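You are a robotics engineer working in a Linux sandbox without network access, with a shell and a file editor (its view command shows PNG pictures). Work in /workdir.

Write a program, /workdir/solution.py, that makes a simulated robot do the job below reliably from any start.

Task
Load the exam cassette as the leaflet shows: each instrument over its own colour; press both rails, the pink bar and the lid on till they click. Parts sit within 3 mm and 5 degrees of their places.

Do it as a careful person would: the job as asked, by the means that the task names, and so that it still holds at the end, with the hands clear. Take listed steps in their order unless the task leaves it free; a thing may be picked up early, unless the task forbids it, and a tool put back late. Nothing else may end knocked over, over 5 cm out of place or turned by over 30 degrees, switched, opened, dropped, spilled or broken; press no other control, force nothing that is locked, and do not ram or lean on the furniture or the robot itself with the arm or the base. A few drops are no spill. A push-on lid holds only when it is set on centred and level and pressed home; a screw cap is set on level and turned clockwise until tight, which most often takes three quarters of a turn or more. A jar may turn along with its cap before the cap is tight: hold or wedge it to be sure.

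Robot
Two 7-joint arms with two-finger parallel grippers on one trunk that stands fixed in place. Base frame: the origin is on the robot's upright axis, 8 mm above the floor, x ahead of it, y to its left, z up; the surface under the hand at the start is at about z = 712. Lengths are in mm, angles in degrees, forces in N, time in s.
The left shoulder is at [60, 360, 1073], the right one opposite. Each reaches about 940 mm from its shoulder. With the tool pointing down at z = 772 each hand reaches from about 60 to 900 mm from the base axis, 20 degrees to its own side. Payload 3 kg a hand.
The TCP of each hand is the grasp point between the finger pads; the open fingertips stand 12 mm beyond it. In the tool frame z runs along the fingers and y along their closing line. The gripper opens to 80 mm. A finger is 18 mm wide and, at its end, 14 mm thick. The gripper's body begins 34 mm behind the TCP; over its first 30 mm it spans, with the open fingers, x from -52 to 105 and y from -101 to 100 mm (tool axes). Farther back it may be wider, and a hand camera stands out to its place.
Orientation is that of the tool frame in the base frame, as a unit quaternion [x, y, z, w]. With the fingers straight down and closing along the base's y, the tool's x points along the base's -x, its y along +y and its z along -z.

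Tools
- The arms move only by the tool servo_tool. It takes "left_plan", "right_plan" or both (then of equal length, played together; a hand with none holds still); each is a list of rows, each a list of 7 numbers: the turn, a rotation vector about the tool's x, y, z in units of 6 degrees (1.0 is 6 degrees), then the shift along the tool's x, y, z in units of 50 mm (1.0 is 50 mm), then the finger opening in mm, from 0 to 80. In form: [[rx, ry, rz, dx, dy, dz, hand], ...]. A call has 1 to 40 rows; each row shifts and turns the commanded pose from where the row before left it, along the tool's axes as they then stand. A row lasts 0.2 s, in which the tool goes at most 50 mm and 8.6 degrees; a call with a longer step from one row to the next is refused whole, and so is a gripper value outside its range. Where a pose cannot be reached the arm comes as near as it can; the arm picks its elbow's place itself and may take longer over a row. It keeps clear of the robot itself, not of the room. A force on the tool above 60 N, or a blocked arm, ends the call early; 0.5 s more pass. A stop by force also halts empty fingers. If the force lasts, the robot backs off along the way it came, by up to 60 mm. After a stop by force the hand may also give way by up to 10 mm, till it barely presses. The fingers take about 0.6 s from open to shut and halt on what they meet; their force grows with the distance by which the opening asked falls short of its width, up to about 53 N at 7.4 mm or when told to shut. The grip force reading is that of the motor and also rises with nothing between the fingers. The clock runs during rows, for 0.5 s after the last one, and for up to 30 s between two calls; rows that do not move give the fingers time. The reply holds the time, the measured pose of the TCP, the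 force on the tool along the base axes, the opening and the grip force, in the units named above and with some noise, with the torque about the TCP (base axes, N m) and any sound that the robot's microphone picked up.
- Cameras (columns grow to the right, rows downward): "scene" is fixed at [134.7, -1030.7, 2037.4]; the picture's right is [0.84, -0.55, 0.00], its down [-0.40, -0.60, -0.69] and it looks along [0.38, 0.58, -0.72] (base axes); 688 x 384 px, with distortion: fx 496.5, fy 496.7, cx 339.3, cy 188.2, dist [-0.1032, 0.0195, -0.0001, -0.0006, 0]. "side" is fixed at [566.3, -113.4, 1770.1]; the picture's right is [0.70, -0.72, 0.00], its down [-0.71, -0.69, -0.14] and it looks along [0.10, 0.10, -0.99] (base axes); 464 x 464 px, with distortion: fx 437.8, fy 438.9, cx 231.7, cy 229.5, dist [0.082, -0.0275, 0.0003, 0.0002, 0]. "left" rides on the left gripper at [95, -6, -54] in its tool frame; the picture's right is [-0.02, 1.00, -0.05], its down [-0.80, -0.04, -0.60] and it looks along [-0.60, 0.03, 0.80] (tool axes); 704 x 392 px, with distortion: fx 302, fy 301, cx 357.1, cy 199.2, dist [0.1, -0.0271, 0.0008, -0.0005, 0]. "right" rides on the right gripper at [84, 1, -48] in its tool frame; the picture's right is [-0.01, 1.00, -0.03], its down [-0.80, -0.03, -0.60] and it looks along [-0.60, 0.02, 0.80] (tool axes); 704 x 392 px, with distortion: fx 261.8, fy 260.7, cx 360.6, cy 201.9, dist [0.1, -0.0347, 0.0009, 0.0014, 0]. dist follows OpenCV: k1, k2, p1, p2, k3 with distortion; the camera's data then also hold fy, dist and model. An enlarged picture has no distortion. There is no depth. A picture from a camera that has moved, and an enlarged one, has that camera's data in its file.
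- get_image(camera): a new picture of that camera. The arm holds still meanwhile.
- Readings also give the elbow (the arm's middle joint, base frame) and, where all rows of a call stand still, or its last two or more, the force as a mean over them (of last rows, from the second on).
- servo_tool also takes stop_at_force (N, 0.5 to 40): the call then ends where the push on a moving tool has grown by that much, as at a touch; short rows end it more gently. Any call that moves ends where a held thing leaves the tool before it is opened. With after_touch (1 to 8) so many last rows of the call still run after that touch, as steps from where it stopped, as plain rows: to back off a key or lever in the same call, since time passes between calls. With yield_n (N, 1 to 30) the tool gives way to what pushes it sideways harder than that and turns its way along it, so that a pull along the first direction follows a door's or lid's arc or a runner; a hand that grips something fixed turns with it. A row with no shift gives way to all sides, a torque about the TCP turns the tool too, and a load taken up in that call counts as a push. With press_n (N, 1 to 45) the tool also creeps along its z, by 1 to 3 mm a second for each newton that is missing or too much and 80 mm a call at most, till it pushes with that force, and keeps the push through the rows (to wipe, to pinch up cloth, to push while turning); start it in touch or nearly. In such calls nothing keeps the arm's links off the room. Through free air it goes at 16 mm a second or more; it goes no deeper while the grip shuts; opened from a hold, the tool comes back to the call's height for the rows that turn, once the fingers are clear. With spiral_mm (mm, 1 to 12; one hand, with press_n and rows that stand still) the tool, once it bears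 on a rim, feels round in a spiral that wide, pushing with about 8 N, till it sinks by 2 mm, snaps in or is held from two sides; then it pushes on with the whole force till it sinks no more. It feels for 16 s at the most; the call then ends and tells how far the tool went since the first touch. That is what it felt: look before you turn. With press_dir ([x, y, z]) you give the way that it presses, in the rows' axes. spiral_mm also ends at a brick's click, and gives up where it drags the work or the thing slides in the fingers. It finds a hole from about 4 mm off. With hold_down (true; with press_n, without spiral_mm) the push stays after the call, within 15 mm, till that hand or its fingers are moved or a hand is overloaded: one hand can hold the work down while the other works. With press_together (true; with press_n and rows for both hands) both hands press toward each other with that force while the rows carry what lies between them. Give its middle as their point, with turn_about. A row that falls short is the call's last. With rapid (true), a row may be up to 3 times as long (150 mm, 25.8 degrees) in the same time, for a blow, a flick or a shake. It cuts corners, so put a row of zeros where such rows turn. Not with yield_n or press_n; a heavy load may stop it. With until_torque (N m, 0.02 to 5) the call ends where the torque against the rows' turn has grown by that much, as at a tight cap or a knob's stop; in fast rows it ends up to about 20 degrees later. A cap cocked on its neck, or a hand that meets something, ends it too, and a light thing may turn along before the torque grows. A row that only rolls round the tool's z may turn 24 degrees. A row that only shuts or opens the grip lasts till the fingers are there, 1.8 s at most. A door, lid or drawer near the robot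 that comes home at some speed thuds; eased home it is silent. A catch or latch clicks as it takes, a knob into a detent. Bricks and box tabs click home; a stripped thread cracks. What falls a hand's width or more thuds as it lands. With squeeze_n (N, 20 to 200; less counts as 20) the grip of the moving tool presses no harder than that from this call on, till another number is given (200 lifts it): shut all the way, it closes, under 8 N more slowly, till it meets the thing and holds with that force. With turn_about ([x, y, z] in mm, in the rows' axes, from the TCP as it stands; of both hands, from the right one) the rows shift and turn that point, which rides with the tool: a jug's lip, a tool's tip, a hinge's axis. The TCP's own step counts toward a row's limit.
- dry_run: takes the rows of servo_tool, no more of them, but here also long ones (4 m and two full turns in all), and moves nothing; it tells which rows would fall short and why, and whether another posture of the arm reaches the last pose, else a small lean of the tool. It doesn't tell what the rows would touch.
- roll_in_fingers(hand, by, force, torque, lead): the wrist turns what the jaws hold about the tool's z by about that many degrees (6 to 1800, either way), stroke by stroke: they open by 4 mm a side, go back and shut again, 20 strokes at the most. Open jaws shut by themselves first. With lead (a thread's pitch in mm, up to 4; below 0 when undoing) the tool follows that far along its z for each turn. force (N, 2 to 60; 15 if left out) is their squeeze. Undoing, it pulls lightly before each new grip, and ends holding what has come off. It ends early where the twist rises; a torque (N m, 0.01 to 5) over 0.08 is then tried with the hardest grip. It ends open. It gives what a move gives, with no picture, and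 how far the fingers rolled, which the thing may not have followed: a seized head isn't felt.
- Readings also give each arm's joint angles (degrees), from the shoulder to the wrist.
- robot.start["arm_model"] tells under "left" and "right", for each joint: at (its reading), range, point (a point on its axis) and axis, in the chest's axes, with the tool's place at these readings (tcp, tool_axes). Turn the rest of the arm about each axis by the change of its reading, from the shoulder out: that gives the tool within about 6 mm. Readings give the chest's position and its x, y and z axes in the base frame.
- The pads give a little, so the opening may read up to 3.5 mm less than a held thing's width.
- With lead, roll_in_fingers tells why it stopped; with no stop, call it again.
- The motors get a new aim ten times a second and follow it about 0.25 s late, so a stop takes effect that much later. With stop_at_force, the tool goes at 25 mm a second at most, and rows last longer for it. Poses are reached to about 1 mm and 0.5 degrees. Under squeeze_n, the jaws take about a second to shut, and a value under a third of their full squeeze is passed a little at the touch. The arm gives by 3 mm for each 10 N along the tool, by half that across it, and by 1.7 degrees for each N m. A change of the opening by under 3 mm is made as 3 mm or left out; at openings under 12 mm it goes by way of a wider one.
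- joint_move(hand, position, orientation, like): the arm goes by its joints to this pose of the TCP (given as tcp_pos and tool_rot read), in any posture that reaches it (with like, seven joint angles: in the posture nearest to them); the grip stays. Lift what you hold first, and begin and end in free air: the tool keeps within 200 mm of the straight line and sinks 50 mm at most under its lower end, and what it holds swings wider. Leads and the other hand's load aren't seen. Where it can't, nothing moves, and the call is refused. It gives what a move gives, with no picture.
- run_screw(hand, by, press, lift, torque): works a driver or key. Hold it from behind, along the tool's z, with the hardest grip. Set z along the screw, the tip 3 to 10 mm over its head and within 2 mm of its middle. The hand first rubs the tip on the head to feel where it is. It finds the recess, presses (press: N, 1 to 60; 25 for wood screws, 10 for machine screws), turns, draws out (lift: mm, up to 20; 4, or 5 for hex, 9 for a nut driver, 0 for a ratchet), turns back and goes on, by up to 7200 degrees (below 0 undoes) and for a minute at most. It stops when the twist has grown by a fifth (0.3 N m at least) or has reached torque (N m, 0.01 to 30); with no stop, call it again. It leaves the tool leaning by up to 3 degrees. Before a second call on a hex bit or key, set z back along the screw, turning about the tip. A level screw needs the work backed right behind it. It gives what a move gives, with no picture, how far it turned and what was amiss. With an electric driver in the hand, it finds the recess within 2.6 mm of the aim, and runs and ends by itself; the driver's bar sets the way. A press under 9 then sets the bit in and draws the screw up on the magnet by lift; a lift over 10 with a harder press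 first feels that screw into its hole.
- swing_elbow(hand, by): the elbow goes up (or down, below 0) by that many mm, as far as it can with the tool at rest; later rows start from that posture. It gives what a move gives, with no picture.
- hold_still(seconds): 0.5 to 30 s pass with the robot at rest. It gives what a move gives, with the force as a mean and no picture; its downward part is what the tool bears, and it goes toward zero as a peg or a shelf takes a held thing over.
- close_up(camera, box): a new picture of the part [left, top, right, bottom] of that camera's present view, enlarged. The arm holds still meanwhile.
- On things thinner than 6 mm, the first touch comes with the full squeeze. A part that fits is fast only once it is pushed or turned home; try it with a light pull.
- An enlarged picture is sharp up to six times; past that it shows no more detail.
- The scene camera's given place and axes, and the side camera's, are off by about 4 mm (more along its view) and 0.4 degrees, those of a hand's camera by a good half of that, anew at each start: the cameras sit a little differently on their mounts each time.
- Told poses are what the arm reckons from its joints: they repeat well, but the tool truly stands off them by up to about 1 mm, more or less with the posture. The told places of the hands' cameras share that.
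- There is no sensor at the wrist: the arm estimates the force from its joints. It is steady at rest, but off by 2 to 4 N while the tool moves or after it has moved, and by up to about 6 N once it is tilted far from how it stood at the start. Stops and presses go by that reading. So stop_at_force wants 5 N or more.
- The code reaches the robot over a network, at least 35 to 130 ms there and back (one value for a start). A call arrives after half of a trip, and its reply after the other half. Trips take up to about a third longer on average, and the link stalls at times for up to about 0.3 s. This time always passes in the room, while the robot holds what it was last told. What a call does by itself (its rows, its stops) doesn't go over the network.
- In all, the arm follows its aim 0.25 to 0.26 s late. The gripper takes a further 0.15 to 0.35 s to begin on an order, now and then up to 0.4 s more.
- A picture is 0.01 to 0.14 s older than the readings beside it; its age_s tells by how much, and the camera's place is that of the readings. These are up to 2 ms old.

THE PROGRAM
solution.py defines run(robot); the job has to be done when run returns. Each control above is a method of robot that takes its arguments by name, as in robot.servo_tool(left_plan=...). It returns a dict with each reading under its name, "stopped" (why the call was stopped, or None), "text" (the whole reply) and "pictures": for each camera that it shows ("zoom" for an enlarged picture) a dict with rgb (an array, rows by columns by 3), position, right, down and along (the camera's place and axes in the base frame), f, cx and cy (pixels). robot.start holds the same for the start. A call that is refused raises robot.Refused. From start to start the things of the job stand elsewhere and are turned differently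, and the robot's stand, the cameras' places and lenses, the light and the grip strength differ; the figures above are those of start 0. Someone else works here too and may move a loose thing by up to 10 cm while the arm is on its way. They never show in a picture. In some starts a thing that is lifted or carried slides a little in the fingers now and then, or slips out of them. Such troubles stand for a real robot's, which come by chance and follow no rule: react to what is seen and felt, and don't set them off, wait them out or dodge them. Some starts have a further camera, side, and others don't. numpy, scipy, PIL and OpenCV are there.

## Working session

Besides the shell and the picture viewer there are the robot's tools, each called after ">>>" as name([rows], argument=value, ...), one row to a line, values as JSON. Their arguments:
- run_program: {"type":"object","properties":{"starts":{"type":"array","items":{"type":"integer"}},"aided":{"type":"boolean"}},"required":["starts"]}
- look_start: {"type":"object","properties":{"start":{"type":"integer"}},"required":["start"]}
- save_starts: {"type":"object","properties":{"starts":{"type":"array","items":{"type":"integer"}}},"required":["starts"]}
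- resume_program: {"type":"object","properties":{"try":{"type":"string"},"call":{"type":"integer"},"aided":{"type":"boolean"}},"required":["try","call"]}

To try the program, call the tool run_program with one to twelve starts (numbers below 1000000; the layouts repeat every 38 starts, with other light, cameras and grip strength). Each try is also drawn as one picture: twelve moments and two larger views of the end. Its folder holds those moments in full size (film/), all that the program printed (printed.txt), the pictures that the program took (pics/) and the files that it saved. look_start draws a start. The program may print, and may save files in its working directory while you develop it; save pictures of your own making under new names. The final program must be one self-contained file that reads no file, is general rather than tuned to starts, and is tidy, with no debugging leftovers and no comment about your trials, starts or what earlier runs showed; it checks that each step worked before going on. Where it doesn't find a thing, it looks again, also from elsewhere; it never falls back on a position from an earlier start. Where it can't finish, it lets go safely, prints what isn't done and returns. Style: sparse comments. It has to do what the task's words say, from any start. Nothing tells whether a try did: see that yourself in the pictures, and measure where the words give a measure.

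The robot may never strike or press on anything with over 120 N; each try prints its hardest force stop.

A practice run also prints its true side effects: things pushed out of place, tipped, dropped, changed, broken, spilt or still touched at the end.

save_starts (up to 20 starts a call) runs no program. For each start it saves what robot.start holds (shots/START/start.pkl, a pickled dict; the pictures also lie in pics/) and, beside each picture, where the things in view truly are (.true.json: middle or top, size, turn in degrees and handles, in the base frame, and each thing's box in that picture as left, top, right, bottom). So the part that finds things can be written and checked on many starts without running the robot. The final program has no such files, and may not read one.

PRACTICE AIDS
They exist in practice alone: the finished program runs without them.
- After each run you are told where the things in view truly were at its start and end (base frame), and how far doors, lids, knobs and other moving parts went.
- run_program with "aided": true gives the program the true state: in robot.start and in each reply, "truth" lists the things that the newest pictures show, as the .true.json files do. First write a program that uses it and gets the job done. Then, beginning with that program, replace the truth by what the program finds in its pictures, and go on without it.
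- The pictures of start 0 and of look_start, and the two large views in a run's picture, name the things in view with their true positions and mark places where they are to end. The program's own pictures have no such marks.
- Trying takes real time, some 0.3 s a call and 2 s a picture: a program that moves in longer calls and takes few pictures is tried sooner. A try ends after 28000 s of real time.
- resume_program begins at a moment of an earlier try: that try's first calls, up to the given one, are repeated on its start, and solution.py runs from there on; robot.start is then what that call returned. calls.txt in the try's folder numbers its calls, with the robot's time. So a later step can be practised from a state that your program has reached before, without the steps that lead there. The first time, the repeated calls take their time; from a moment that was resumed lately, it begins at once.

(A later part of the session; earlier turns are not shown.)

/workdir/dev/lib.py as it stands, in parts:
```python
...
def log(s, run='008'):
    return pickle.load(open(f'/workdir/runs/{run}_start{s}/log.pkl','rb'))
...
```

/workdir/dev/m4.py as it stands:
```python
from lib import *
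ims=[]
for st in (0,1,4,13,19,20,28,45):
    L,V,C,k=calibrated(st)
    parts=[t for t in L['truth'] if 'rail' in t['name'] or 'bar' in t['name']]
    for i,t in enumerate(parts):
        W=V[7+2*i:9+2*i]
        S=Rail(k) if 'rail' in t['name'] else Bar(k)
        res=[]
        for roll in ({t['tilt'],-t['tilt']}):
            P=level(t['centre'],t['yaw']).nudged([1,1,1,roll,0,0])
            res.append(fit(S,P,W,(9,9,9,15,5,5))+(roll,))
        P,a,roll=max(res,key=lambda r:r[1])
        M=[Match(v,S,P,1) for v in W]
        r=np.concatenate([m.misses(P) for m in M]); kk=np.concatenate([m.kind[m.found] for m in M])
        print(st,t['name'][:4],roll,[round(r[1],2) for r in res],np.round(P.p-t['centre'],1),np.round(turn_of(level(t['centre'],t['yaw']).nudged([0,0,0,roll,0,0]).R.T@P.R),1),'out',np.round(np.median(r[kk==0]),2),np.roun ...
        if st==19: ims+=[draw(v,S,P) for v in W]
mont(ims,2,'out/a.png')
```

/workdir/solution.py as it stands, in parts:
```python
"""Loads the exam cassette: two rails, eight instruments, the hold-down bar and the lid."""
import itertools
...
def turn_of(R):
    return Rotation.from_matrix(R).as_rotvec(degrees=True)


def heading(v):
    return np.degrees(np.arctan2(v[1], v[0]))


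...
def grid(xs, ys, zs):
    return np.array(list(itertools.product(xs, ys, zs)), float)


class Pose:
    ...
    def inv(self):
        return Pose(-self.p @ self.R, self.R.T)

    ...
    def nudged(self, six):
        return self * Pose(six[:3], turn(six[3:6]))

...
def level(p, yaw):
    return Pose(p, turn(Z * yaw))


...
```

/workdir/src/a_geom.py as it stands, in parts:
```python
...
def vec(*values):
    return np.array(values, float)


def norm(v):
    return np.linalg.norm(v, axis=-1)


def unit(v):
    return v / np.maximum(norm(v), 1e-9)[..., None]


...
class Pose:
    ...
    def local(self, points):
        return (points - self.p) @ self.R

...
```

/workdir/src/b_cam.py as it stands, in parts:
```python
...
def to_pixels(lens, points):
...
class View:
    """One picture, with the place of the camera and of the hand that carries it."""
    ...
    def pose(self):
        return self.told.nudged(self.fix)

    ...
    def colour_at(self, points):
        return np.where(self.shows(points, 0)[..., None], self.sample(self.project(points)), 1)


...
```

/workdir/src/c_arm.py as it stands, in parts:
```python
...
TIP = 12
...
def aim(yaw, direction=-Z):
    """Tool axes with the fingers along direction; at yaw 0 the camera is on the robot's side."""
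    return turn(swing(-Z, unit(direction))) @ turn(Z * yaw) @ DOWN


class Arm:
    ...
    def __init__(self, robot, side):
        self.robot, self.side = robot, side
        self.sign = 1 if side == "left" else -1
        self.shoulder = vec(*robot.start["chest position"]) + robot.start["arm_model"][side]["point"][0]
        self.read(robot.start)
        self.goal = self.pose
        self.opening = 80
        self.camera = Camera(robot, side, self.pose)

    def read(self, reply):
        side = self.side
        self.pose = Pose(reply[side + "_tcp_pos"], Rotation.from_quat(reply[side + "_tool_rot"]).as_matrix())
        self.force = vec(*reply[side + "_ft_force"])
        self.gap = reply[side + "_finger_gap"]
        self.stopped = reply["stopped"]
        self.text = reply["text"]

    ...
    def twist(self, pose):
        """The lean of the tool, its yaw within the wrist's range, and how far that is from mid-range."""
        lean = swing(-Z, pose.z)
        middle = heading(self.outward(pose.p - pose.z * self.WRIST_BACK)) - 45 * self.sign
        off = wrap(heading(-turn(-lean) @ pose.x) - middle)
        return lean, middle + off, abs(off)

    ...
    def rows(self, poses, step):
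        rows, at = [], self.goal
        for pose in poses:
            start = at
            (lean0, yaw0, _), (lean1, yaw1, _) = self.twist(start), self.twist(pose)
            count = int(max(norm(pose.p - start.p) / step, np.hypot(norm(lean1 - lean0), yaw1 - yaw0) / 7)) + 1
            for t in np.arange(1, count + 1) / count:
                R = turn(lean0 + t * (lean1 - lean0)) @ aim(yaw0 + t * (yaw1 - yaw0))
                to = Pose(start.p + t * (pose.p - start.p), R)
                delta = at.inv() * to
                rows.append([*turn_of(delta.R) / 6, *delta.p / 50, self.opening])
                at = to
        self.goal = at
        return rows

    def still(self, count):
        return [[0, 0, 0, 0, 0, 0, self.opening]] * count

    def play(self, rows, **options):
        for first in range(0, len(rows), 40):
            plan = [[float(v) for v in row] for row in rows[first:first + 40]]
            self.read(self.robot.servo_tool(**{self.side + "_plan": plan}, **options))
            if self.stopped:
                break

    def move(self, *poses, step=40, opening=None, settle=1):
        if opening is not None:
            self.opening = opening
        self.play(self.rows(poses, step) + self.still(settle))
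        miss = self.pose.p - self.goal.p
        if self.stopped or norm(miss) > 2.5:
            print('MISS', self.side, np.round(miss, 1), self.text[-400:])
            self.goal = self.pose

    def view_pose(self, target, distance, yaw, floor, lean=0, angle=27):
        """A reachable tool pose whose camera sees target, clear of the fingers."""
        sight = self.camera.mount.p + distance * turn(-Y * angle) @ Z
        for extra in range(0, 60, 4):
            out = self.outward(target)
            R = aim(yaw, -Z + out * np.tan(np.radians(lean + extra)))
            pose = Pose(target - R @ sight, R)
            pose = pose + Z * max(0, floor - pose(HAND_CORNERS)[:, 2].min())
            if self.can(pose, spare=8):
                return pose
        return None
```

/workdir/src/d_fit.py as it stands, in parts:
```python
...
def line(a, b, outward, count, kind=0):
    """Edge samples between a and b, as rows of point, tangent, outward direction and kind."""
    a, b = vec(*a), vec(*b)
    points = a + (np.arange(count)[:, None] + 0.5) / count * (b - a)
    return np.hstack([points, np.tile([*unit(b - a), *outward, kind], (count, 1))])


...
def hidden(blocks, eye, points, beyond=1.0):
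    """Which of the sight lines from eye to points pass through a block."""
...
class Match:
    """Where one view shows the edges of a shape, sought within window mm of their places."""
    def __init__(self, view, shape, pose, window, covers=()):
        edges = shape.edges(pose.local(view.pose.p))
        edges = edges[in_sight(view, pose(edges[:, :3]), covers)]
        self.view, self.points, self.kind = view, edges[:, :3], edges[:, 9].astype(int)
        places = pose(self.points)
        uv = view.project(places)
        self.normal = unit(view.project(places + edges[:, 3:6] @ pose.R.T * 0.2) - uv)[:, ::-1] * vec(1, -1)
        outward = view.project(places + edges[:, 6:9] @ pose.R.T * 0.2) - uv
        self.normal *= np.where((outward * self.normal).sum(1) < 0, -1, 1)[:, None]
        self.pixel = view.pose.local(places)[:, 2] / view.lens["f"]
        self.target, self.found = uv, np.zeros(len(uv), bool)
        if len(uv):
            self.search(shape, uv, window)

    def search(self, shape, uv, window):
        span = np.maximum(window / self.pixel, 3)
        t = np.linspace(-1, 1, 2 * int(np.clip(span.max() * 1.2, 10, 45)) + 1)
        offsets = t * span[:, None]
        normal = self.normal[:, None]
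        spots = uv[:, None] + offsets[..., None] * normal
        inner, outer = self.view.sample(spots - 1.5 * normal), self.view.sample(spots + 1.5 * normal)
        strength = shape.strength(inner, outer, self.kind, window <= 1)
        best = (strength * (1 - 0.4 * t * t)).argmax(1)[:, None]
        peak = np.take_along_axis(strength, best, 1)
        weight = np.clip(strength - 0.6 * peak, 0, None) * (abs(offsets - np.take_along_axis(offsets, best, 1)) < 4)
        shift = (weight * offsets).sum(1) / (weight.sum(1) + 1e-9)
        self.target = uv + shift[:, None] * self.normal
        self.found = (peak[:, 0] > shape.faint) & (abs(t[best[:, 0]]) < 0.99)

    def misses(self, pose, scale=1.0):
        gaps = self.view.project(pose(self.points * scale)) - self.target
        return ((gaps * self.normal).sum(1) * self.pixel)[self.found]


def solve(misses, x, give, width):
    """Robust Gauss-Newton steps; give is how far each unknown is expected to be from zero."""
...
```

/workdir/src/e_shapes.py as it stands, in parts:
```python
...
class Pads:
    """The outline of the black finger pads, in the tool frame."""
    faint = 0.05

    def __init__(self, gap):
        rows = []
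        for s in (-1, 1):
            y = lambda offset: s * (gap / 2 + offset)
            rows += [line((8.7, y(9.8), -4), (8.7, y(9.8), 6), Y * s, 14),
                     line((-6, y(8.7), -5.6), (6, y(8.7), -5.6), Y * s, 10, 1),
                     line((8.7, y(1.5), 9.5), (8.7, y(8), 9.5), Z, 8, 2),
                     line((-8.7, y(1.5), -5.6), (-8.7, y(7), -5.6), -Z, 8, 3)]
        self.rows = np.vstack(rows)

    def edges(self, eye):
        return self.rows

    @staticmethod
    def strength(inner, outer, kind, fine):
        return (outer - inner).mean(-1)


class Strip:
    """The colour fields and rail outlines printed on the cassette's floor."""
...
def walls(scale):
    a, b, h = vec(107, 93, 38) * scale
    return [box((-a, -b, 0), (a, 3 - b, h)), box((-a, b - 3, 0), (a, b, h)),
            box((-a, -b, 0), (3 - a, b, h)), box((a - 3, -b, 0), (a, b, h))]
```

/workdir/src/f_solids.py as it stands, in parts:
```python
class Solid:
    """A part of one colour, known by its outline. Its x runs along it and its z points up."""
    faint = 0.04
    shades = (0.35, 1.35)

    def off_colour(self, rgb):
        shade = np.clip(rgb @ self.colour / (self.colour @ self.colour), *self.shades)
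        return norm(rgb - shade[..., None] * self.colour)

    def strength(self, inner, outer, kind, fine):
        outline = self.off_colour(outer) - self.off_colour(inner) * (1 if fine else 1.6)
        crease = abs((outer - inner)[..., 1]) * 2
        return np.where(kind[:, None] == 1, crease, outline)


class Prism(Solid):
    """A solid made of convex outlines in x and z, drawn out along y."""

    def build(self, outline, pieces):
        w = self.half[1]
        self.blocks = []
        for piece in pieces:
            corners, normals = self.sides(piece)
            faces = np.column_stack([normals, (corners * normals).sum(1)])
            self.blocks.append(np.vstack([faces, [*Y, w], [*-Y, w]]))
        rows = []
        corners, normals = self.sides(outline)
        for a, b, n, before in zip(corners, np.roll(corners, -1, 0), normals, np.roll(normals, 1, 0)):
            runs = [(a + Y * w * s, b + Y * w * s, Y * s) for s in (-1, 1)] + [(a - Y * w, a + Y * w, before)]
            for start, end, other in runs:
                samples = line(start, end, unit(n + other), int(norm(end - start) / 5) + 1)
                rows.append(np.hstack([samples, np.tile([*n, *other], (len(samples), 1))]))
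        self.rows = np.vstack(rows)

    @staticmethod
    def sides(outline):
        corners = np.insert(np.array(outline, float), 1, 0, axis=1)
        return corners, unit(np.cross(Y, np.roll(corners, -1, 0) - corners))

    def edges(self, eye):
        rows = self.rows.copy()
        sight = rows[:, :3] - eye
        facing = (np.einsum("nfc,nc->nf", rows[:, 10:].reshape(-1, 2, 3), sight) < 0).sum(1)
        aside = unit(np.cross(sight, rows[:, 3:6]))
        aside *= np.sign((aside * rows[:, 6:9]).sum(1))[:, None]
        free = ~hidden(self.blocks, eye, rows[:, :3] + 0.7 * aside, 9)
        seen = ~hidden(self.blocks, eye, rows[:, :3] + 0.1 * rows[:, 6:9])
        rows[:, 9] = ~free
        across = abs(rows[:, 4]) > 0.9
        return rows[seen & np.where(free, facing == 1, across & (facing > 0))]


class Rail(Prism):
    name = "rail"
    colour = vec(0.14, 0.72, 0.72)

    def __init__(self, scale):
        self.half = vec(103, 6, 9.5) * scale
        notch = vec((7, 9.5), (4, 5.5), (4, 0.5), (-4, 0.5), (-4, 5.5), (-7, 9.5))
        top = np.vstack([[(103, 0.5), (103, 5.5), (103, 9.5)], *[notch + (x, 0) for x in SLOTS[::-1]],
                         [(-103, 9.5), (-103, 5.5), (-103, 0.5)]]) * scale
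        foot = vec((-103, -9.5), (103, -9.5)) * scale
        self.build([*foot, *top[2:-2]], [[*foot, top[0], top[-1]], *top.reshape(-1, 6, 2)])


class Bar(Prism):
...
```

View /workdir/out/a.png

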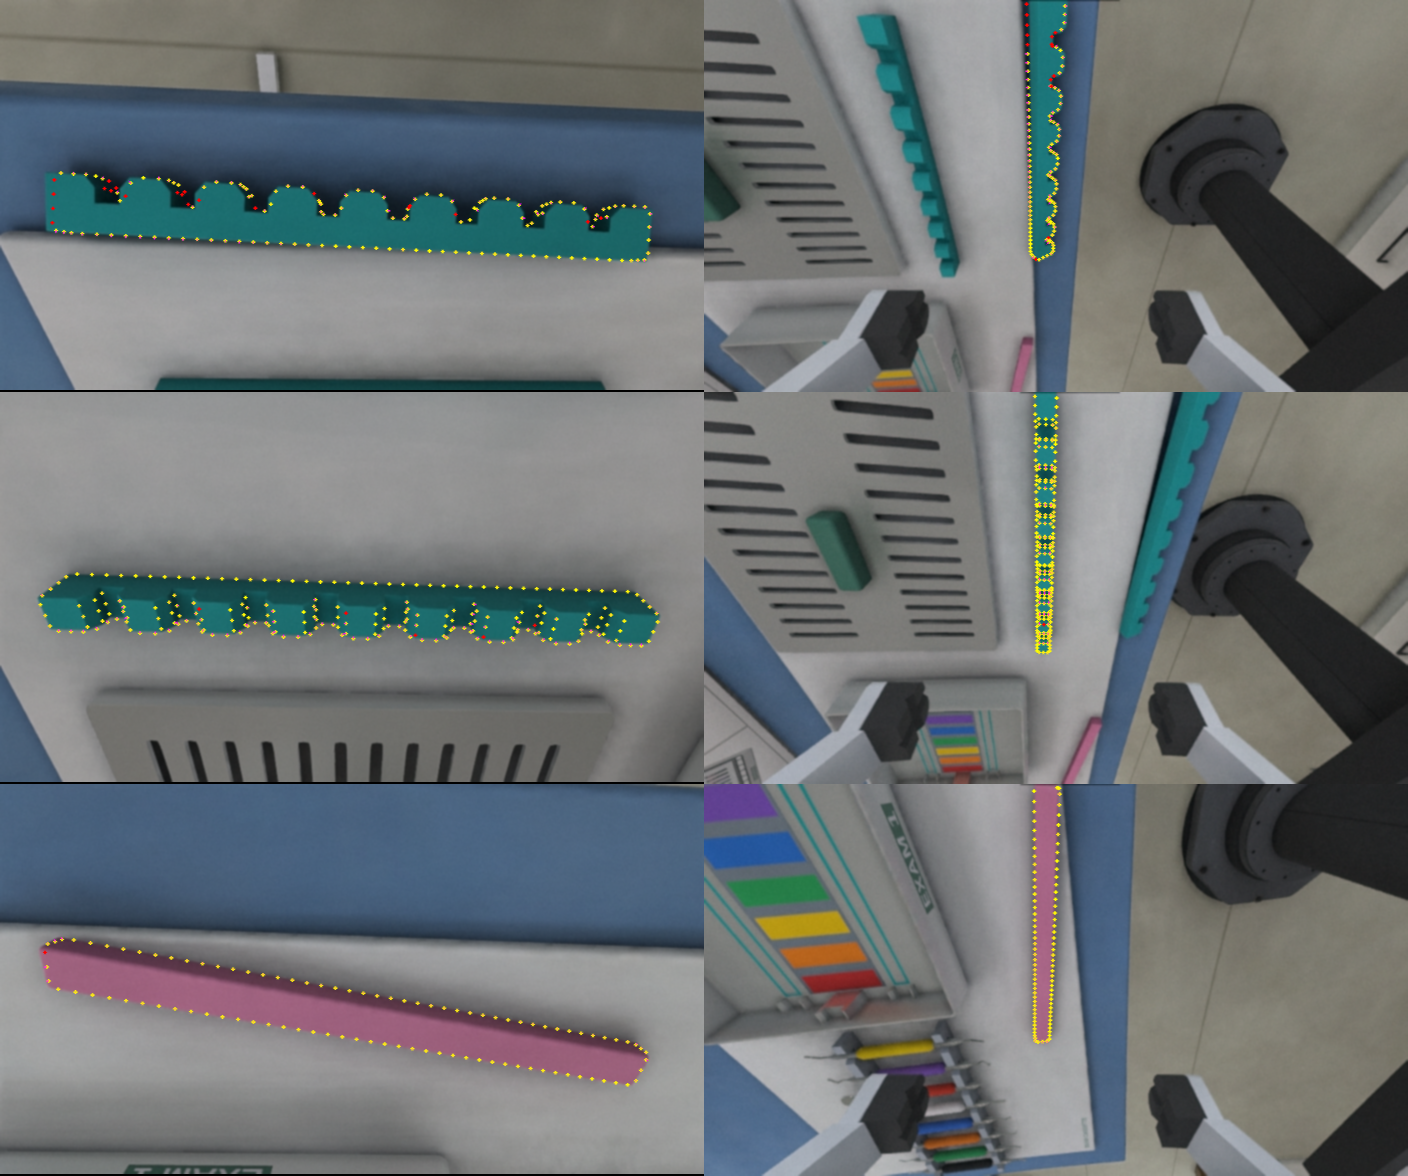

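```bash
cd /workdir; python3 - <<'E'
s=open('src/d_fit.py').read()
s=s.replace("edges = shape.edges(pose.local(view.pose.p))","edges = shape.edges(pose.local(view.pose.p), pose.R[2])")
s=s.replace("""            self.search(shape, uv, window)

    def search(self, shape, uv, window):""","""            self.search(shape.contrast(view, pose), uv, window)

    def search(self, contrast, uv, window):""")
s=s.replace("shape.strength(inner, outer, self.kind, window <= 1)","contrast(inner, outer, self.kind, window <= 1)")
s=s.replace("shape.faint","0.04")
open('src/d_fit.py','w').write(s)
s=open('src/e_shapes.py').read()
s=s.replace("def edges(self, eye):","def edges(self, eye, up):").replace("    faint = 0.05\n","").replace("    faint = 0.04\n","")
s=s.replace("""    @staticmethod
    def strength(inner, outer, kind, fine):
        return (outer - inner).mean(-1)""","""    def contrast(self, view, pose):
        return lambda inner, outer, kind, fine: (outer - inner).mean(-1)""")
s=s.replace("""    def strength(self, inner, outer, kind, fine):
        return ((inner - outer) * self.steps[kind][:, None]).sum(-1)""","""    def contrast(self, view, pose):
        return lambda inner, outer, kind, fine: ((inner - outer) * self.steps[kind][:, None]).sum(-1)""")
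open('src/e_shapes.py','w').write(s)
s=open('src/f_solids.py').read()
a=s.index('class Solid'); b=s.index('class Rail')
s='''class Solid:
    """A part of one colour. Its x runs along it and its z points up; edges of kind 1 are creases."""
    shades = (0.35, 1.35)

    def off_colour(self, rgb, colour=None):
        colour = self.colour if colour is None else colour
        shade = np.clip(rgb @ colour / (colour @ colour), *self.shades)
        return norm(rgb - shade[..., None] * colour)

    def contrast(self, view, pose):
        spine = pose(np.outer(np.linspace(-0.9, 0.9, 41), X * self.half[0]))
        body = view.colour_at(spine)
        body = body[self.off_colour(body) < 0.25 * norm(body)]
        colour = unit(np.median(body, 0)) * norm(self.colour) if len(body) > 5 else self.colour

        def contrast(inner, outer, kind, fine):
            outline = self.off_colour(outer, colour) - self.off_colour(inner, colour) * (1 if fine else 1.6)
            return np.where(kind[:, None] == 1, (inner - outer)[..., 1], outline)
        return contrast


class Prism(Solid):
    """A solid made of convex outlines in x and z, drawn out along y."""
    rounding = 0

    def build(self, outline, pieces):
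        w = self.half[1] - self.rounding
        self.blocks = []
        for piece in pieces:
            corners, normals = self.sides(piece)
            faces = np.column_stack([normals, (corners * normals).sum(1)])
            self.blocks.append(np.vstack([faces, [*Y, w], [*-Y, w]]))
        rows = []
        corners, normals = self.sides(outline)
        for a, b, n, before in zip(corners, np.roll(corners, -1, 0), normals, np.roll(normals, 1, 0)):
            runs = [(a + Y * w * s, b + Y * w * s, Y * s) for s in (-1, 1)]
            if np.cross(n, before) @ Y > 0:
                runs.append((a - Y * w, a + Y * w, before))
            for start, end, other in runs:
                samples = line(start, end, unit(n + other), int(norm(end - start) / 5) + 1)
                rows.append(np.hstack([samples, np.tile([*n, *other], (len(samples), 1))]))
        self.rows = np.vstack(rows)

    @staticmethod
    def sides(outline):
        corners = np.insert(np.array(outline, float), 1, 0, axis=1)
        return corners, unit(np.cross(Y, np.roll(corners, -1, 0) - corners))

    def edges(self, eye, up):
        """The outline, and the creases where a face lit from above meets a shaded one."""
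        points, tangent, outward = self.rows[:, :3], self.rows[:, 3:6], self.rows[:, 6:9]
        faces = self.rows[:, 10:].reshape(-1, 2, 3)
        facing = np.einsum("nfc,nc->nf", faces, unit(eye - points))
        aside = unit(np.cross(points - eye, tangent))
        aside *= np.sign((aside * outward).sum(1))[:, None]
        light = faces @ up
        front = light[np.arange(len(light)), facing.argmax(1)]
        rim = facing.prod(1) < 0
        free = rim & ~hidden(self.blocks, eye, points + 0.7 * aside, 9)
        step = light[:, 0] - light[:, 1]
        keep = np.where(rim, front > np.where(free, -0.3, 0.5), (facing.min(1) > 0.15) & (abs(step) > 0.35))
        keep &= ~hidden(self.blocks, eye, points + 0.1 * outward)
        places = points + self.rounding * np.where(rim[:, None], aside, outward)
        darker = np.where(rim[:, None], aside, (faces[:, 1] - faces[:, 0]) * np.sign(step)[:, None])
        return np.column_stack([places, tangent, darker, ~free])[keep]


'''+s[b:]
s=s.replace('''    def __init__(self, scale):
        self.half = vec(103, 6.75, 5.5) * scale
        outline = vec((-1, -1), (1, -1), (1, 1), (-1, 1)) * self.half[::2]''','''    size, rounding = (103, 7, 5.5), 1.2

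    def __init__(self, scale):
        self.half = vec(*self.size) * scale
        outline = vec((-1, -1), (1, -1), (1, 1), (-1, 1)) * (self.half[::2] - self.rounding)''').replace("0.82)\n\n    size","0.82)\n    size")
s=s.replace("def edges(self, eye):","def edges(self, eye, up):")
open('src/f_solids.py','w').write(s)
E
sed -i 's/\[round(r\[1\],2) for r in res\]/np.round([r[1] for r in res],2)/; s/st==19/st in (1,19) and i!=1 and (st,i)!=(19,2)/' dev/m4.py
export OMP_NUM_THREADS=1; time python3 -W ignore dev/m4.py 2>&1
```

```text
0 notc 90 [0.98 0.48] [-0.2  0.3  0.3] [-0. -0. -0.] out 0.05 0.15 cr 70 70 0.04
0 notc 0 [0.97] [-0.6  0.6  0.2] [0.2 0.  0.6] out 0.05 0.15 cr 205 207 0.2
0 hold 0 [0.96] [-0.5  0.1  0.6] [-1.  -0.1  0.4] out -0.04 0.06 cr 40 40 0.07
1 notc 90 [0.73 0.39] [ 1.  -0.1  0.6] [-0.6  0.1  0.1] out -0.24 0.33 cr 80 80 0.05
1 notc 0 [0.93] [1.2 0.6 0.6] [ 1.2 -0.  -0.4] out 0.15 0.15 cr 201 210 0.16
1 hold 9 [0.77 0.73] [-0.3  1.8  2.2] [-17.6  -1.3  -0.3] out -0.21 0.26 cr 39 39 0.06
4 notc 0 [0.92] [-0.1  0.5 -0.2] [-0.7  0.  -0.1] out 0.11 0.14 cr 212 214 0.13
4 notc 0 [0.85] [0.4 0.4 0.3] [-0.6 -0.1  0.2] out -0.02 0.19 cr 202 207 0.15
4 hold 0 [0.99] [-0.2 -0.2  0.4] [-0.1  0.1  0.4] out -0.06 0.1 cr 39 39 0.05
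13 notc 0 [0.97] [-0.1  0.4  0.2] [ 0.8 -0.   0. ] out 0.07 0.1 cr 207 207 0.16
13 notc 113 [0.79 0.38] [ 0.2 -0.1  0.6] [-3.1 -0.   0.6] out -0.14 0.22 cr 75 75 0.12
13 hold 0 [0.94] [0.2 0.7 1.4] [-0.6  0.5  0.2] out -0.04 0.08 cr 38 38 0.05
19 notc 119 [0.38 0.53] [ 2.1  2.6 -4.3] [-6.9  0.1 -2.3] out -0.18 0.21 cr 66 77 0.6
19 notc 0 [0.84] [-0.2  0.6  0.3] [0.4 0.1 0.4] out 0.06 0.21 cr 184 207 0.31
19 hold 0 [0.96] [ 0.2  0.9 -0. ] [-0.8 -0.2 -0. ] out -0.03 0.06 cr 41 41 0.06
20 notc 0 [0.93] [-0.  -0.3  1.5] [ 0.8 -0.1 -0.2] out 0.04 0.1 cr 210 210 0.17
20 notc 0 [0.94] [ 0.7 -0.8  1.1] [ 0.5 -0.  -0.3] out 0.0 0.12 cr 210 210 0.22
20 hold 0 [0.8] [0.6 0.8 1.9] [ 1.4 -0.3  0.2] out -0.14 0.16 cr 38 38 0.08
28 notc 90 [0.93 0.48] [ 0.9  0.7 -0.3] [0.8 0.1 0.1] out 0.15 0.2 cr 89 89 0.16
28 notc 0 [0.94] [0.8 0.6 0.4] [ 0.6 -0.1 -0.3] out 0.21 0.21 cr 202 207 0.17
28 hold 0 [0.91] [0.2 0.8 0. ] [-2.3  0.1  0.1] out -0.08 0.12 cr 41 41 0.09
45 notc 0 [0.97] [-0.6  0.   1. ] [-0.5 -0.1 -0.1] out 0.05 0.13 cr 201 202 0.2
45 notc 0 [0.84] [-0.3 -0.4  0.7] [ 0.4 -0.  -0.1] out 0.05 0.1 cr 203 204 0.28
45 hold 0 [0.98] [-0.9 -0.2  1.2] [-1.6 -0.   0.3] out -0.06 0.06 cr 41 41 0.07
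real	0m3.144s
user	0m2.616s
sys	0m0.318s
```

View /workdir/out/a.png

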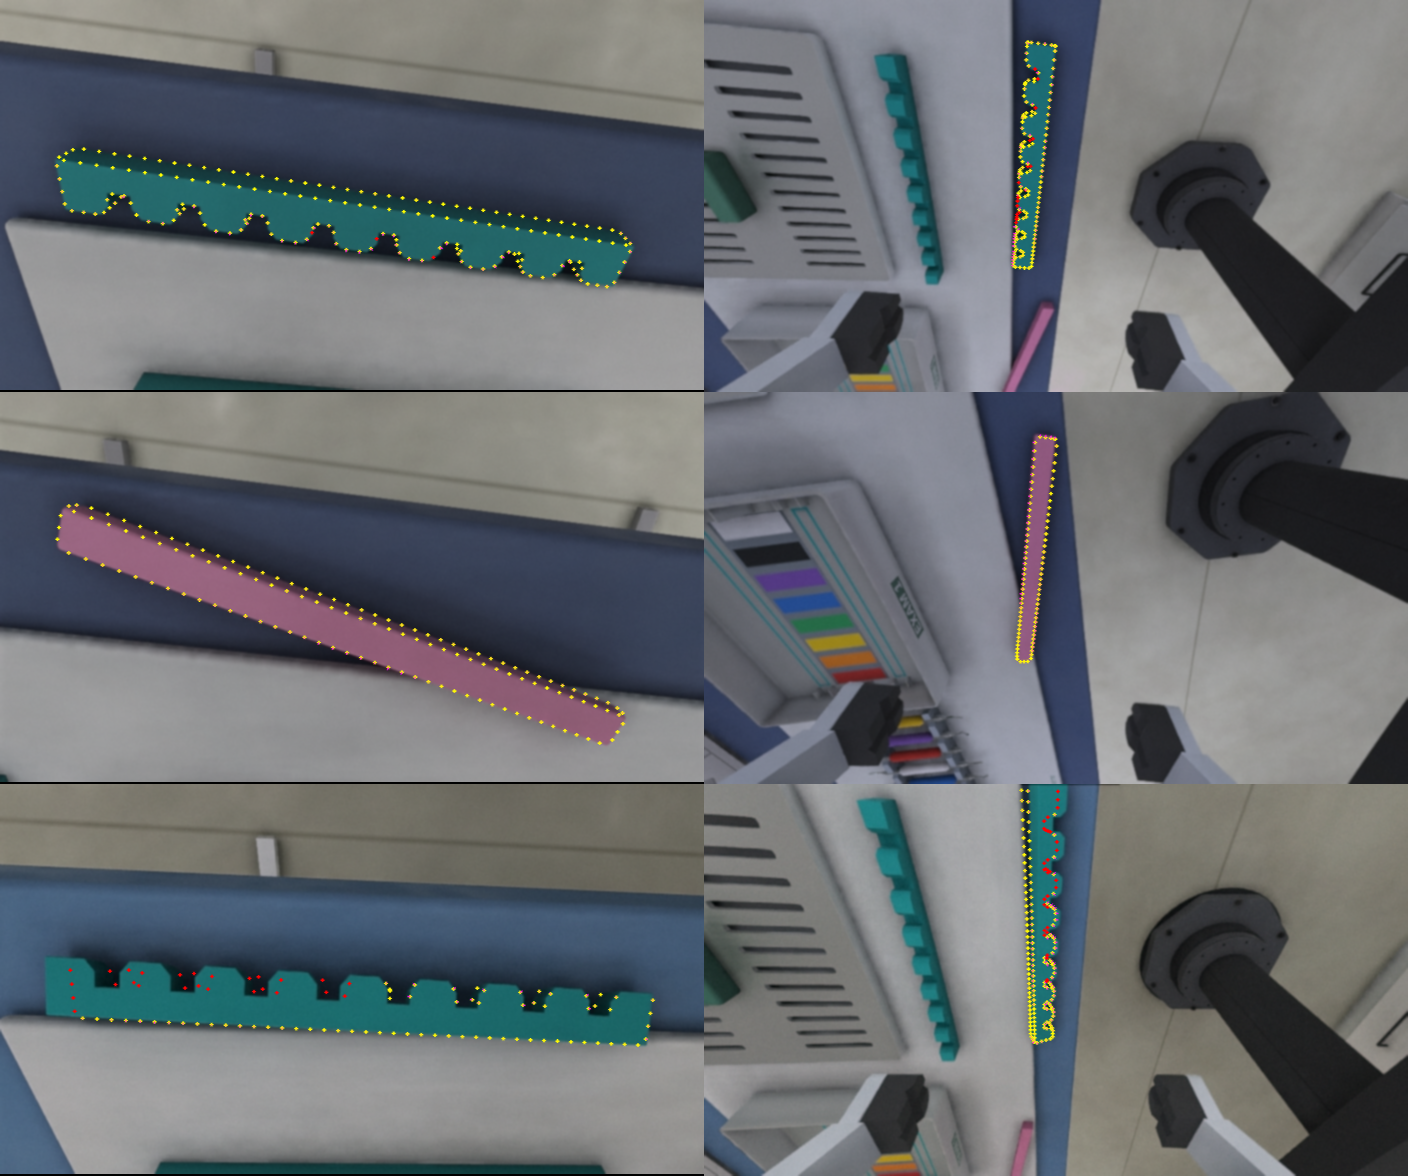

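```bash
cd /workdir; python3 - <<'E'
s=open('src/f_solids.py').read()
s=s.replace('''        facing = np.einsum("nfc,nc->nf", faces, unit(eye - points))
''','''        light = faces @ up
        facing = np.where(light < -0.25, -1, np.einsum("nfc,nc->nf", faces, unit(eye - points)))
''').replace('''[:, None]
        light = faces @ up
''','''[:, None]
''').replace("front > np.where(free, -0.3, 0.5)","free | (front > 0.5)")
open('src/f_solids.py','w').write(s)
s=open('src/b_cam.py').read()
s=s.rstrip()+'''

    def shoot(self, tool, gap, points=None):
        """A new view, enlarged to the given points if there are any."""
        if points is None:
            return View(self.robot.get_image(camera=self.name)["pictures"][self.name], self.fix, tool, gap)
        uv = to_pixels(self.lens, (tool * self.mount).nudged(self.fix).local(points))
        size = vec(*self.lens["rgb"].shape[1::-1]) - 1
        low = np.clip(uv.min(0), 0, size - 60)
        corners = [int(v) for v in (*low, *np.clip(uv.max(0), low + 60, size))]
        return View(self.robot.close_up(camera=self.name, box=corners)["pictures"]["zoom"], self.fix, tool, gap)


'''
open('src/b_cam.py','w').write(s)
s=open('src/c_arm.py').read()
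s=s.replace("        self.goal = self.pose\n        self.opening = 80","        self.opening = 80").replace("rows, at = [], self.goal","rows, at = [], self.pose").replace("        self.goal = at\n","")
a=s.index("    def move("); b=s.index("    def view_pose")
s=s[:a]+'''    def move(self, *poses, step=40):
        self.play(self.rows(poses, step) + self.still(1))

    def settle(self, pose):
        for _ in range(3):
            if norm(self.pose.p - pose.p) > 0.3 or norm(turn_of(self.pose.R.T @ pose.R)) > 0.12:
                self.move(pose, step=10)

    def feel(self, pose, force=7, step=5):
        """Moves until something pushes back; tells whether the pose was reached."""
        self.play(self.rows([pose], step), stop_at_force=force)
        return not self.stopped

    def press(self, force, rows=10):
        self.play(self.still(rows), press_n=force, press_dir=[float(v) for v in -self.pose.R[2]])

    def fingers(self, opening, squeeze=200):
        self.opening = float(np.clip(opening, 0, 80))
        self.play(self.still(3), squeeze_n=squeeze)

    def shoot(self, points=None):
        return self.camera.shoot(self.pose, self.gap, points)

'''+s[b:]
open('src/c_arm.py','w').write(s)
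E
cat > dev/exp_base.py <<'E'
import pickle
np.set_printoptions(suppress=True, linewidth=200, precision=2)
class Exp:
    def __init__(s, robot):
        s.robot = robot; s.T = robot.start['truth']
        s.l, s.r = Arm(robot, 'left'), Arm(robot, 'right')
        s.k = s.t('set-up')[0]['size'][0] / 830
        c = s.t('exam cassette')[0]
        s.C = level([*c['centre'][:2], c['centre'][2] - 19 * s.k], c['yaw'])
        s.y0 = heading(s.C.y); s.z = s.C.p[2]; s.log = []; s.busy = None
    def t(s, n): return [t for t in s.T if n in t['name']]
    def use(s, arm):
        o = s.l if arm is s.r else s.r
        if s.busy is not arm:
            o.move(Pose([*o.pose.p[:2], max(o.pose.p[2], s.z + 120)], o.pose.R), Pose([450, 450 * o.sign, 950], aim(0)))
        s.busy = arm
    def shot(s, arm, tag, P=None):
        v = arm.shoot(P); s.log.append(dict(tag=tag, side=arm.side, pic=v.lens, p=v.tool.p, R=v.tool.R, gap=v.gap, fix=v.fix, C=(s.C.p, s.C.R), k=s.k))
        return v
    def save(s): pickle.dump(dict(shots=s.log, truth=s.T), open('log.pkl', 'wb'))
    def go(s, arm, pose):
        s.use(arm); h = s.z + 90
        arm.move(arm.pose + Z * max(0, h - arm.pose.p[2]), pose + Z * max(0, h - pose.p[2]), pose)
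        if norm(arm.pose.p - pose.p) > 3: print('MISS', arm.pose.p - pose.p, arm.text[-300:])
    def look(s, arm, tag, target, d, yaw, P, lean=0):
        s.go(arm, arm.view_pose(target, d, yaw, s.z + 55, lean)); return s.shot(arm, tag, P)
    def calibrate(s, arm):
        C0, k0 = s.C, s.k; az = heading(arm.outward(C0.p))
        W = [s.look(arm, 'strip', C0.p, d, (az if dy else s.y0) + dy, C0(grid([-105, 105], [-55, 55], [0])), lean) for dy, d, lean in ((-60, 190, 0), (0, 260, 25), (60, 190, 0), (0, 170, 0))]
        F = s.shot(arm, 'fingers', arm.pose(grid([-12, 12], [-62, 62], [-12, 16])))
        hand, F.tool = F.tool, None; x = np.zeros(11); give = vec(10, 10, 15, 3, 4, 2.5, 2.5, 4, .25, .25, .25)
        def apply(x):
            arm.camera.fix[:] = x[5:]; return C0.nudged([*x[:3], 0, 0, x[3]]), k0 * (1 + x[4] / 100)
        for w in (5, 5, 3, 2, 1, .7):
            C, k = apply(x)
            M = [Match(v, Strip(k, range(8)), C, w, [(walls(k), C)]) for v in W]
            P = Match(F, Pads(F.gap), hand, w)
            def f(x):
                C, k1 = apply(x)
                return np.concatenate([m.misses(C, k1 / k) for m in M] + [P.misses(hand)] * 3)
            x = solve(f, x, give, w * .6)
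        s.C, s.k = apply(x); print('cal', arm.side, x)
    def find(s, arm, shape, P, give=(9, 9, 9, 15, 5, 5)):
        box_ = P(grid([-1, 1], [-1, 1], [-1, 1]) * (shape.half + 12))
        W = [s.look(arm, shape.name, P.p, 170, s.y0, box_), s.look(arm, shape.name, P.p, 200, s.y0 - 50 * arm.sign, box_)]
        Q, a = fit(shape, P, W, give); print('find', shape.name, P.local(Q.p), turn_of(P.R.T @ Q.R), round(a, 2)); return Q
    def cassette(s, arm):
        v = s.look(arm, 'cass', s.C.p, 170, s.y0, s.C(grid([-115, 115], [-65, 65], [0])))
        Q, a = fit(Strip(s.k, range(8)), s.C, [v], (9, 9, .01, .01, .01, 5), covers=[(walls(s.k), s.C)])
        print('cass', s.C.local(Q.p), turn_of(s.C.R.T @ Q.R), round(a, 2)); s.C = Q
    def say(s, arm, tag, want=None):
        want = want or arm.pose
        print(tag, 'off', (arm.pose.p - want.p) @ s.C.R, turn_of(arm.pose.R @ want.R.T) @ s.C.R, 'F', arm.force @ s.C.R, 'gap', arm.gap, arm.stopped, [l for l in arm.text.split('\n') if not l.startswith(('left_', 'right_', 'chest', 'clock'))])
    def tool(s, arm, P, depth, along=0):
        opts = [Pose(P(X * along) + Z * (TIP - depth), aim(heading(P.x) + f)) for f in (0, 180)]
        return min(opts, key=lambda q: arm.twist(q)[2])
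    def pick(s, arm, G, opening, squeeze=200):
        s.use(arm); arm.opening = opening; s.go(arm, G + Z * 35); arm.settle(G + Z * 25); arm.feel(G); s.say(arm, 'at grasp', G)
        arm.fingers(0, squeeze); s.say(arm, 'gripped', G); G = arm.pose
        arm.move(G + Z * 60, step=15); return G
    def pull(s, arm, by):
        G = s.tool(arm, s.C * Pose(vec(0, -91.6, 38) * s.k), 16)
        s.use(arm); arm.opening = 16; s.go(arm, G + Z * 35); arm.feel(G); arm.fingers(0); s.say(arm, 'wall', G)
        arm.move(G + s.C.R @ by, step=10); s.say(arm, 'pulled', G + s.C.R @ by); s.C = s.C + s.C.R @ by
        arm.fingers(16); arm.move(arm.pose + Z * 40); arm.opening = 80
E
cat > dev/exp1.py <<'E'
def run(robot):
    e = Exp(robot); l, r = e.l, e.r
    try:
        e.calibrate(r); e.calibrate(l); k = e.k
        t = e.t('hold-down')[0]; B = e.find(l, Bar(k), level(t['centre'], t['yaw']))
        G = e.pick(l, e.tool(l, B, 3), 30)
        lane = e.C * Pose(vec(-240, -160, 5.5) * k); D = e.tool(l, lane, 3)
        e.go(l, D + Z * 15); l.feel(D + Z * -4); e.say(l, 'bar down', D); l.fingers(30); l.move(D + Z * 60)
        e.pull(l, vec(0, -125, 0) * k)
        for t, y in zip(sorted(e.t('notched'), key=lambda t: t['centre'][0]), (-1, 1)):
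            r.opening = 80
            P = e.find(r, Rail(k), level(t['centre'], t['yaw']))
            G = e.pick(r, e.tool(r, P, 5), 20); held = G.inv() * P
            held = Pose(held.p * vec(1, 0, 1), np.round(held.R))
            seat = e.C * Pose(vec(0, y * RAIL_Y, FLOOR + 9.5) * k)
            if seat.x @ P.x < 0: seat = seat.nudged([0, 0, 0, 0, 0, 180])
            local = e.C.inv() * seat
            e.go(r, seat * held.inv() + Z * 45)
            for i in range(2):
                v = e.shot(r, 'hover', None if i else r.pose(grid([-40, 85], [-20, 20], [0])))
                H, a = fit(Rail(k), r.pose * held, [v], (5, .3, 3, .5, 3, .5)); print('held', (r.pose * held).local(H.p), turn_of((r.pose * held).R.T @ H.R), a)
                Q, a = fit(Strip(k, range(8)), e.C, [v], (9, 9, .01, .01, .01, 5), covers=[(walls(k), e.C), (Rail(k).blocks, H)])
                print('cass', e.C.local(Q.p), turn_of(e.C.R.T @ Q.R), a)
            e.C = Q; D = e.C * local * held.inv()
            r.settle(D + Z * 37); e.say(r, 'above', D)
            ok = r.feel(D + Z * 10); e.say(r, 'in', D)
            if not ok: return
            r.settle(D + Z * 10); r.feel(D + Z * -4, step=2); e.say(r, 'touch', D)
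            for f in (8, 15, 25, 35, 45):
                r.press(f); e.say(r, f'press {f}', D)
            r.fingers(22); r.move(D + Z * 60); r.opening = 80
            e.cassette(r); e.find(r, Rail(k), e.C * local)
    finally:
        e.save()
E
cat src/*.py dev/exp_base.py dev/exp1.py > solution.py; export OMP_NUM_THREADS=1; python3 -W ignore dev/m4.py 2>&1 | grep -v 'notc 0\|hold 0'
```

```text
0 notc 90 [0.98 0.48] [-0.2  0.3  0.3] [-0. -0. -0.] out 0.05 0.15 cr 70 70 0.04
1 notc 90 [0.73 0.39] [ 1.  -0.1  0.6] [-0.6  0.1  0.1] out -0.24 0.33 cr 80 80 0.05
1 hold 9 [0.77 0.73] [-0.3  1.8  2.2] [-17.6  -1.3  -0.3] out -0.21 0.26 cr 39 39 0.06
13 notc 113 [0.77 0.35] [0.2 0.  0.6] [-2.5  0.   0.7] out -0.16 0.28 cr 91 91 0.13
19 notc 119 [0.33 0.5 ] [ 0.3  1.6 -0.3] [ 0.7 -0.3 -0.5] out -0.5 0.52 cr 75 83 0.43
28 notc 90 [0.93 0.48] [ 0.9  0.7 -0.3] [0.8 0.1 0.1] out 0.15 0.2 cr 89 89 0.16
```

>>> run_program(starts=[9], aided=true)

```text
start 9: the program ran to its end; ended at 181 s after 112 calls; force stops 0; side effects: none; picture: runs/009_start9/film.png
truly, at the start (base frame, mm): mouth mirror middle [822.0, 137.0, 732.0], turned -102.0 degrees; sickle explorer middle [838.0, 264.0, 732.0], turned 78.0 degrees; pocket gauge middle [799.0, 77.0, 732.0], turned -102.0 degrees; gum curette middle [831.0, 233.0, 732.0], turned 78.0 degrees; spoon excavator middle [825.0, 202.0, 732.0], turned -102.0 degrees; amalgam packer middle [805.0, 108.0, 732.0], turned -102.0 degrees; liner applicator middle [844.0, 295.0, 732.0], turned 78.0 degrees; composite paddle middle [818.0, 170.0, 732.0], turned -102.0 degrees; notched rail middle [577.0, -299.0, 728.0], turned 76.0 degrees; notched rail middle [622.0, -308.0, 728.0], turned -102.0 degrees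; hold-down bar middle [648.0, -35.0, 725.0], turned 75.0 degrees; slotted cassette lid middle [757.0, -337.0, 733.0], turned -102.0 degrees; exam cassette middle [782.0, -75.0, 738.0], turned -102.0 degrees; cassette set-up board middle [758.0, -70.0, 725.0], turned -102.0 degrees
truly, at the end (base frame, mm): mouth mirror middle [823.0, 137.0, 732.0], turned -102.0 degrees; sickle explorer middle [838.0, 264.0, 732.0], turned 78.0 degrees; pocket gauge middle [799.0, 77.0, 732.0], turned -102.0 degrees; gum curette middle [832.0, 233.0, 732.0], turned 78.0 degrees; spoon excavator middle [825.0, 202.0, 732.0], turned -102.0 degrees; amalgam packer middle [806.0, 108.0, 732.0], turned -102.0 degrees; liner applicator middle [845.0, 296.0, 732.0], turned 78.0 degrees; composite paddle middle [819.0, 171.0, 732.0], turned -102.0 degrees; notched rail middle [621.0, -39.0, 732.0], turned 78.0 degrees; notched rail middle [701.0, -56.0, 732.0], turned -102.0 degrees; hold-down bar middle [677.0, 185.0, 725.0], turned 79.0 degrees; slotted cassette lid middle [757.0, -336.0, 733.0], turned -102.0 degrees; exam cassette middle [661.0, -47.0, 738.0], turned -102.0 degrees; cassette set-up board middle [759.0, -70.0, 725.0], turned -102.0 degrees; cassette leaflet middle [1066.0, -227.0, 847.0], turned -97.0 degrees
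 0.03 -0.07] F [ 13.44 -11.76  45.6 ] gap 10.8 None ["right joints allow a turn about the tool's z of: [200.0, -190.0]"]
cass [-0.83 -3.25  0.  ] [ 0.   -0.   -0.17] 0.83
find rail [-0.09  0.13  0.03] [ 0.86  0.07 -0.1 ] 0.92
find rail [0.2  1.14 0.1 ] [ 1.37 -0.1  -0.02] 0.93
at grasp off [-0.16  0.09 -0.3 ] [0.16 0.02 0.  ] F [0.69 1.07 2.  ] gap 19.8 None ["right joints allow a turn about the tool's z of: [230.0, -180.0]"]
gripped off [-0.13 -0.01 -0.2 ] [0.16 0.02 0.  ] F [0.67 1.17 2.  ] gap 11.0 None ["right joints allow a turn about the tool's z of: [230.0, -180.0]"]
held [ 0.22 -0.05  1.09] [ 0.01  0.18 -0.14] 0.8243243243243243
cass [-0.54 -1.17  0.  ] [-0.    0.    0.09] 0.7318435754189944
held [-0.01 -0.08  1.14] [ 0.02  0.24 -0.18] 0.8157894736842105
cass [-0.3  -1.12  0.  ] [-0.   0.   0.1] 0.7277777777777777
above off [ 0.37 -0.82 36.68] [0.16 0.02 0.07] F [ 0.48  0.61 -0.4 ] gap 11.0 None ["right joints allow a turn about the tool's z of: [190.0, -180.0]"]
in off [-0.63  0.5  10.18] [-0.   -0.   -0.41] F [0.59 1.05 1.7 ] gap 11.0 None ["right joints allow a turn about the tool's z of: [190.0, -180.0]"]
touch off [-0.3   0.88  0.98] [0.16 0.02 0.  ] F [0.96 1.23 1.  ] gap 11.0 stopped in row 8 (right hand): the force on the tool changed by as much as was asked; the commanded pose now lies on the row's line, as far along as the tool got ["right joints allow a turn about the tool's z of: [190.0, -180.0]", "stopped in row 8 (right hand): the force on the tool changed by as much as was asked; the commanded pose now lies on the row's line, as far along as the tool got"]
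press 8 off [-0.49  0.84  0.88] [0.16 0.02 0.07] F [1.68 0.77 8.  ] gap 11.0 None ["right joints allow a turn about the tool's z of: [190.0, -180.0]"]
press 15 off [-0.83  0.97  0.68] [0.16 0.02 0.07] F [ 3.77 -1.85 14.4 ] gap 11.0 None ["right joints allow a turn about the tool's z of: [190.0, -180.0]"]
press 25 off [-0.3   0.88 -0.42] [0.32 0.03 0.07] F [ 6.22 -5.62 24.2 ] gap 11.0 None ["right joints allow a turn about the tool's z of: [190.0, -180.0]", 'heard: snap']
press 35 off [-0.56  1.13 -0.42] [0.32 0.03 0.07] F [ 9.67 -9.79 34.1 ] gap 11.0 None ["right joints allow a turn about the tool's z of: [190.0, -180.0]"]
press 45 off [-1.03  1.44 -0.32] [0.32 0.03 0.07] F [ 11.96 -12.37  44.8 ] gap 11.0 None ["right joints allow a turn about the tool's z of: [190.0, -180.0]"]
cass [-0.32  3.09  0.  ] [ 0.    0.   -0.15] 0.67
find rail [-0.23 -0.73 -0.2 ] [-0.48 -0.05 -0.01] 0.94
```

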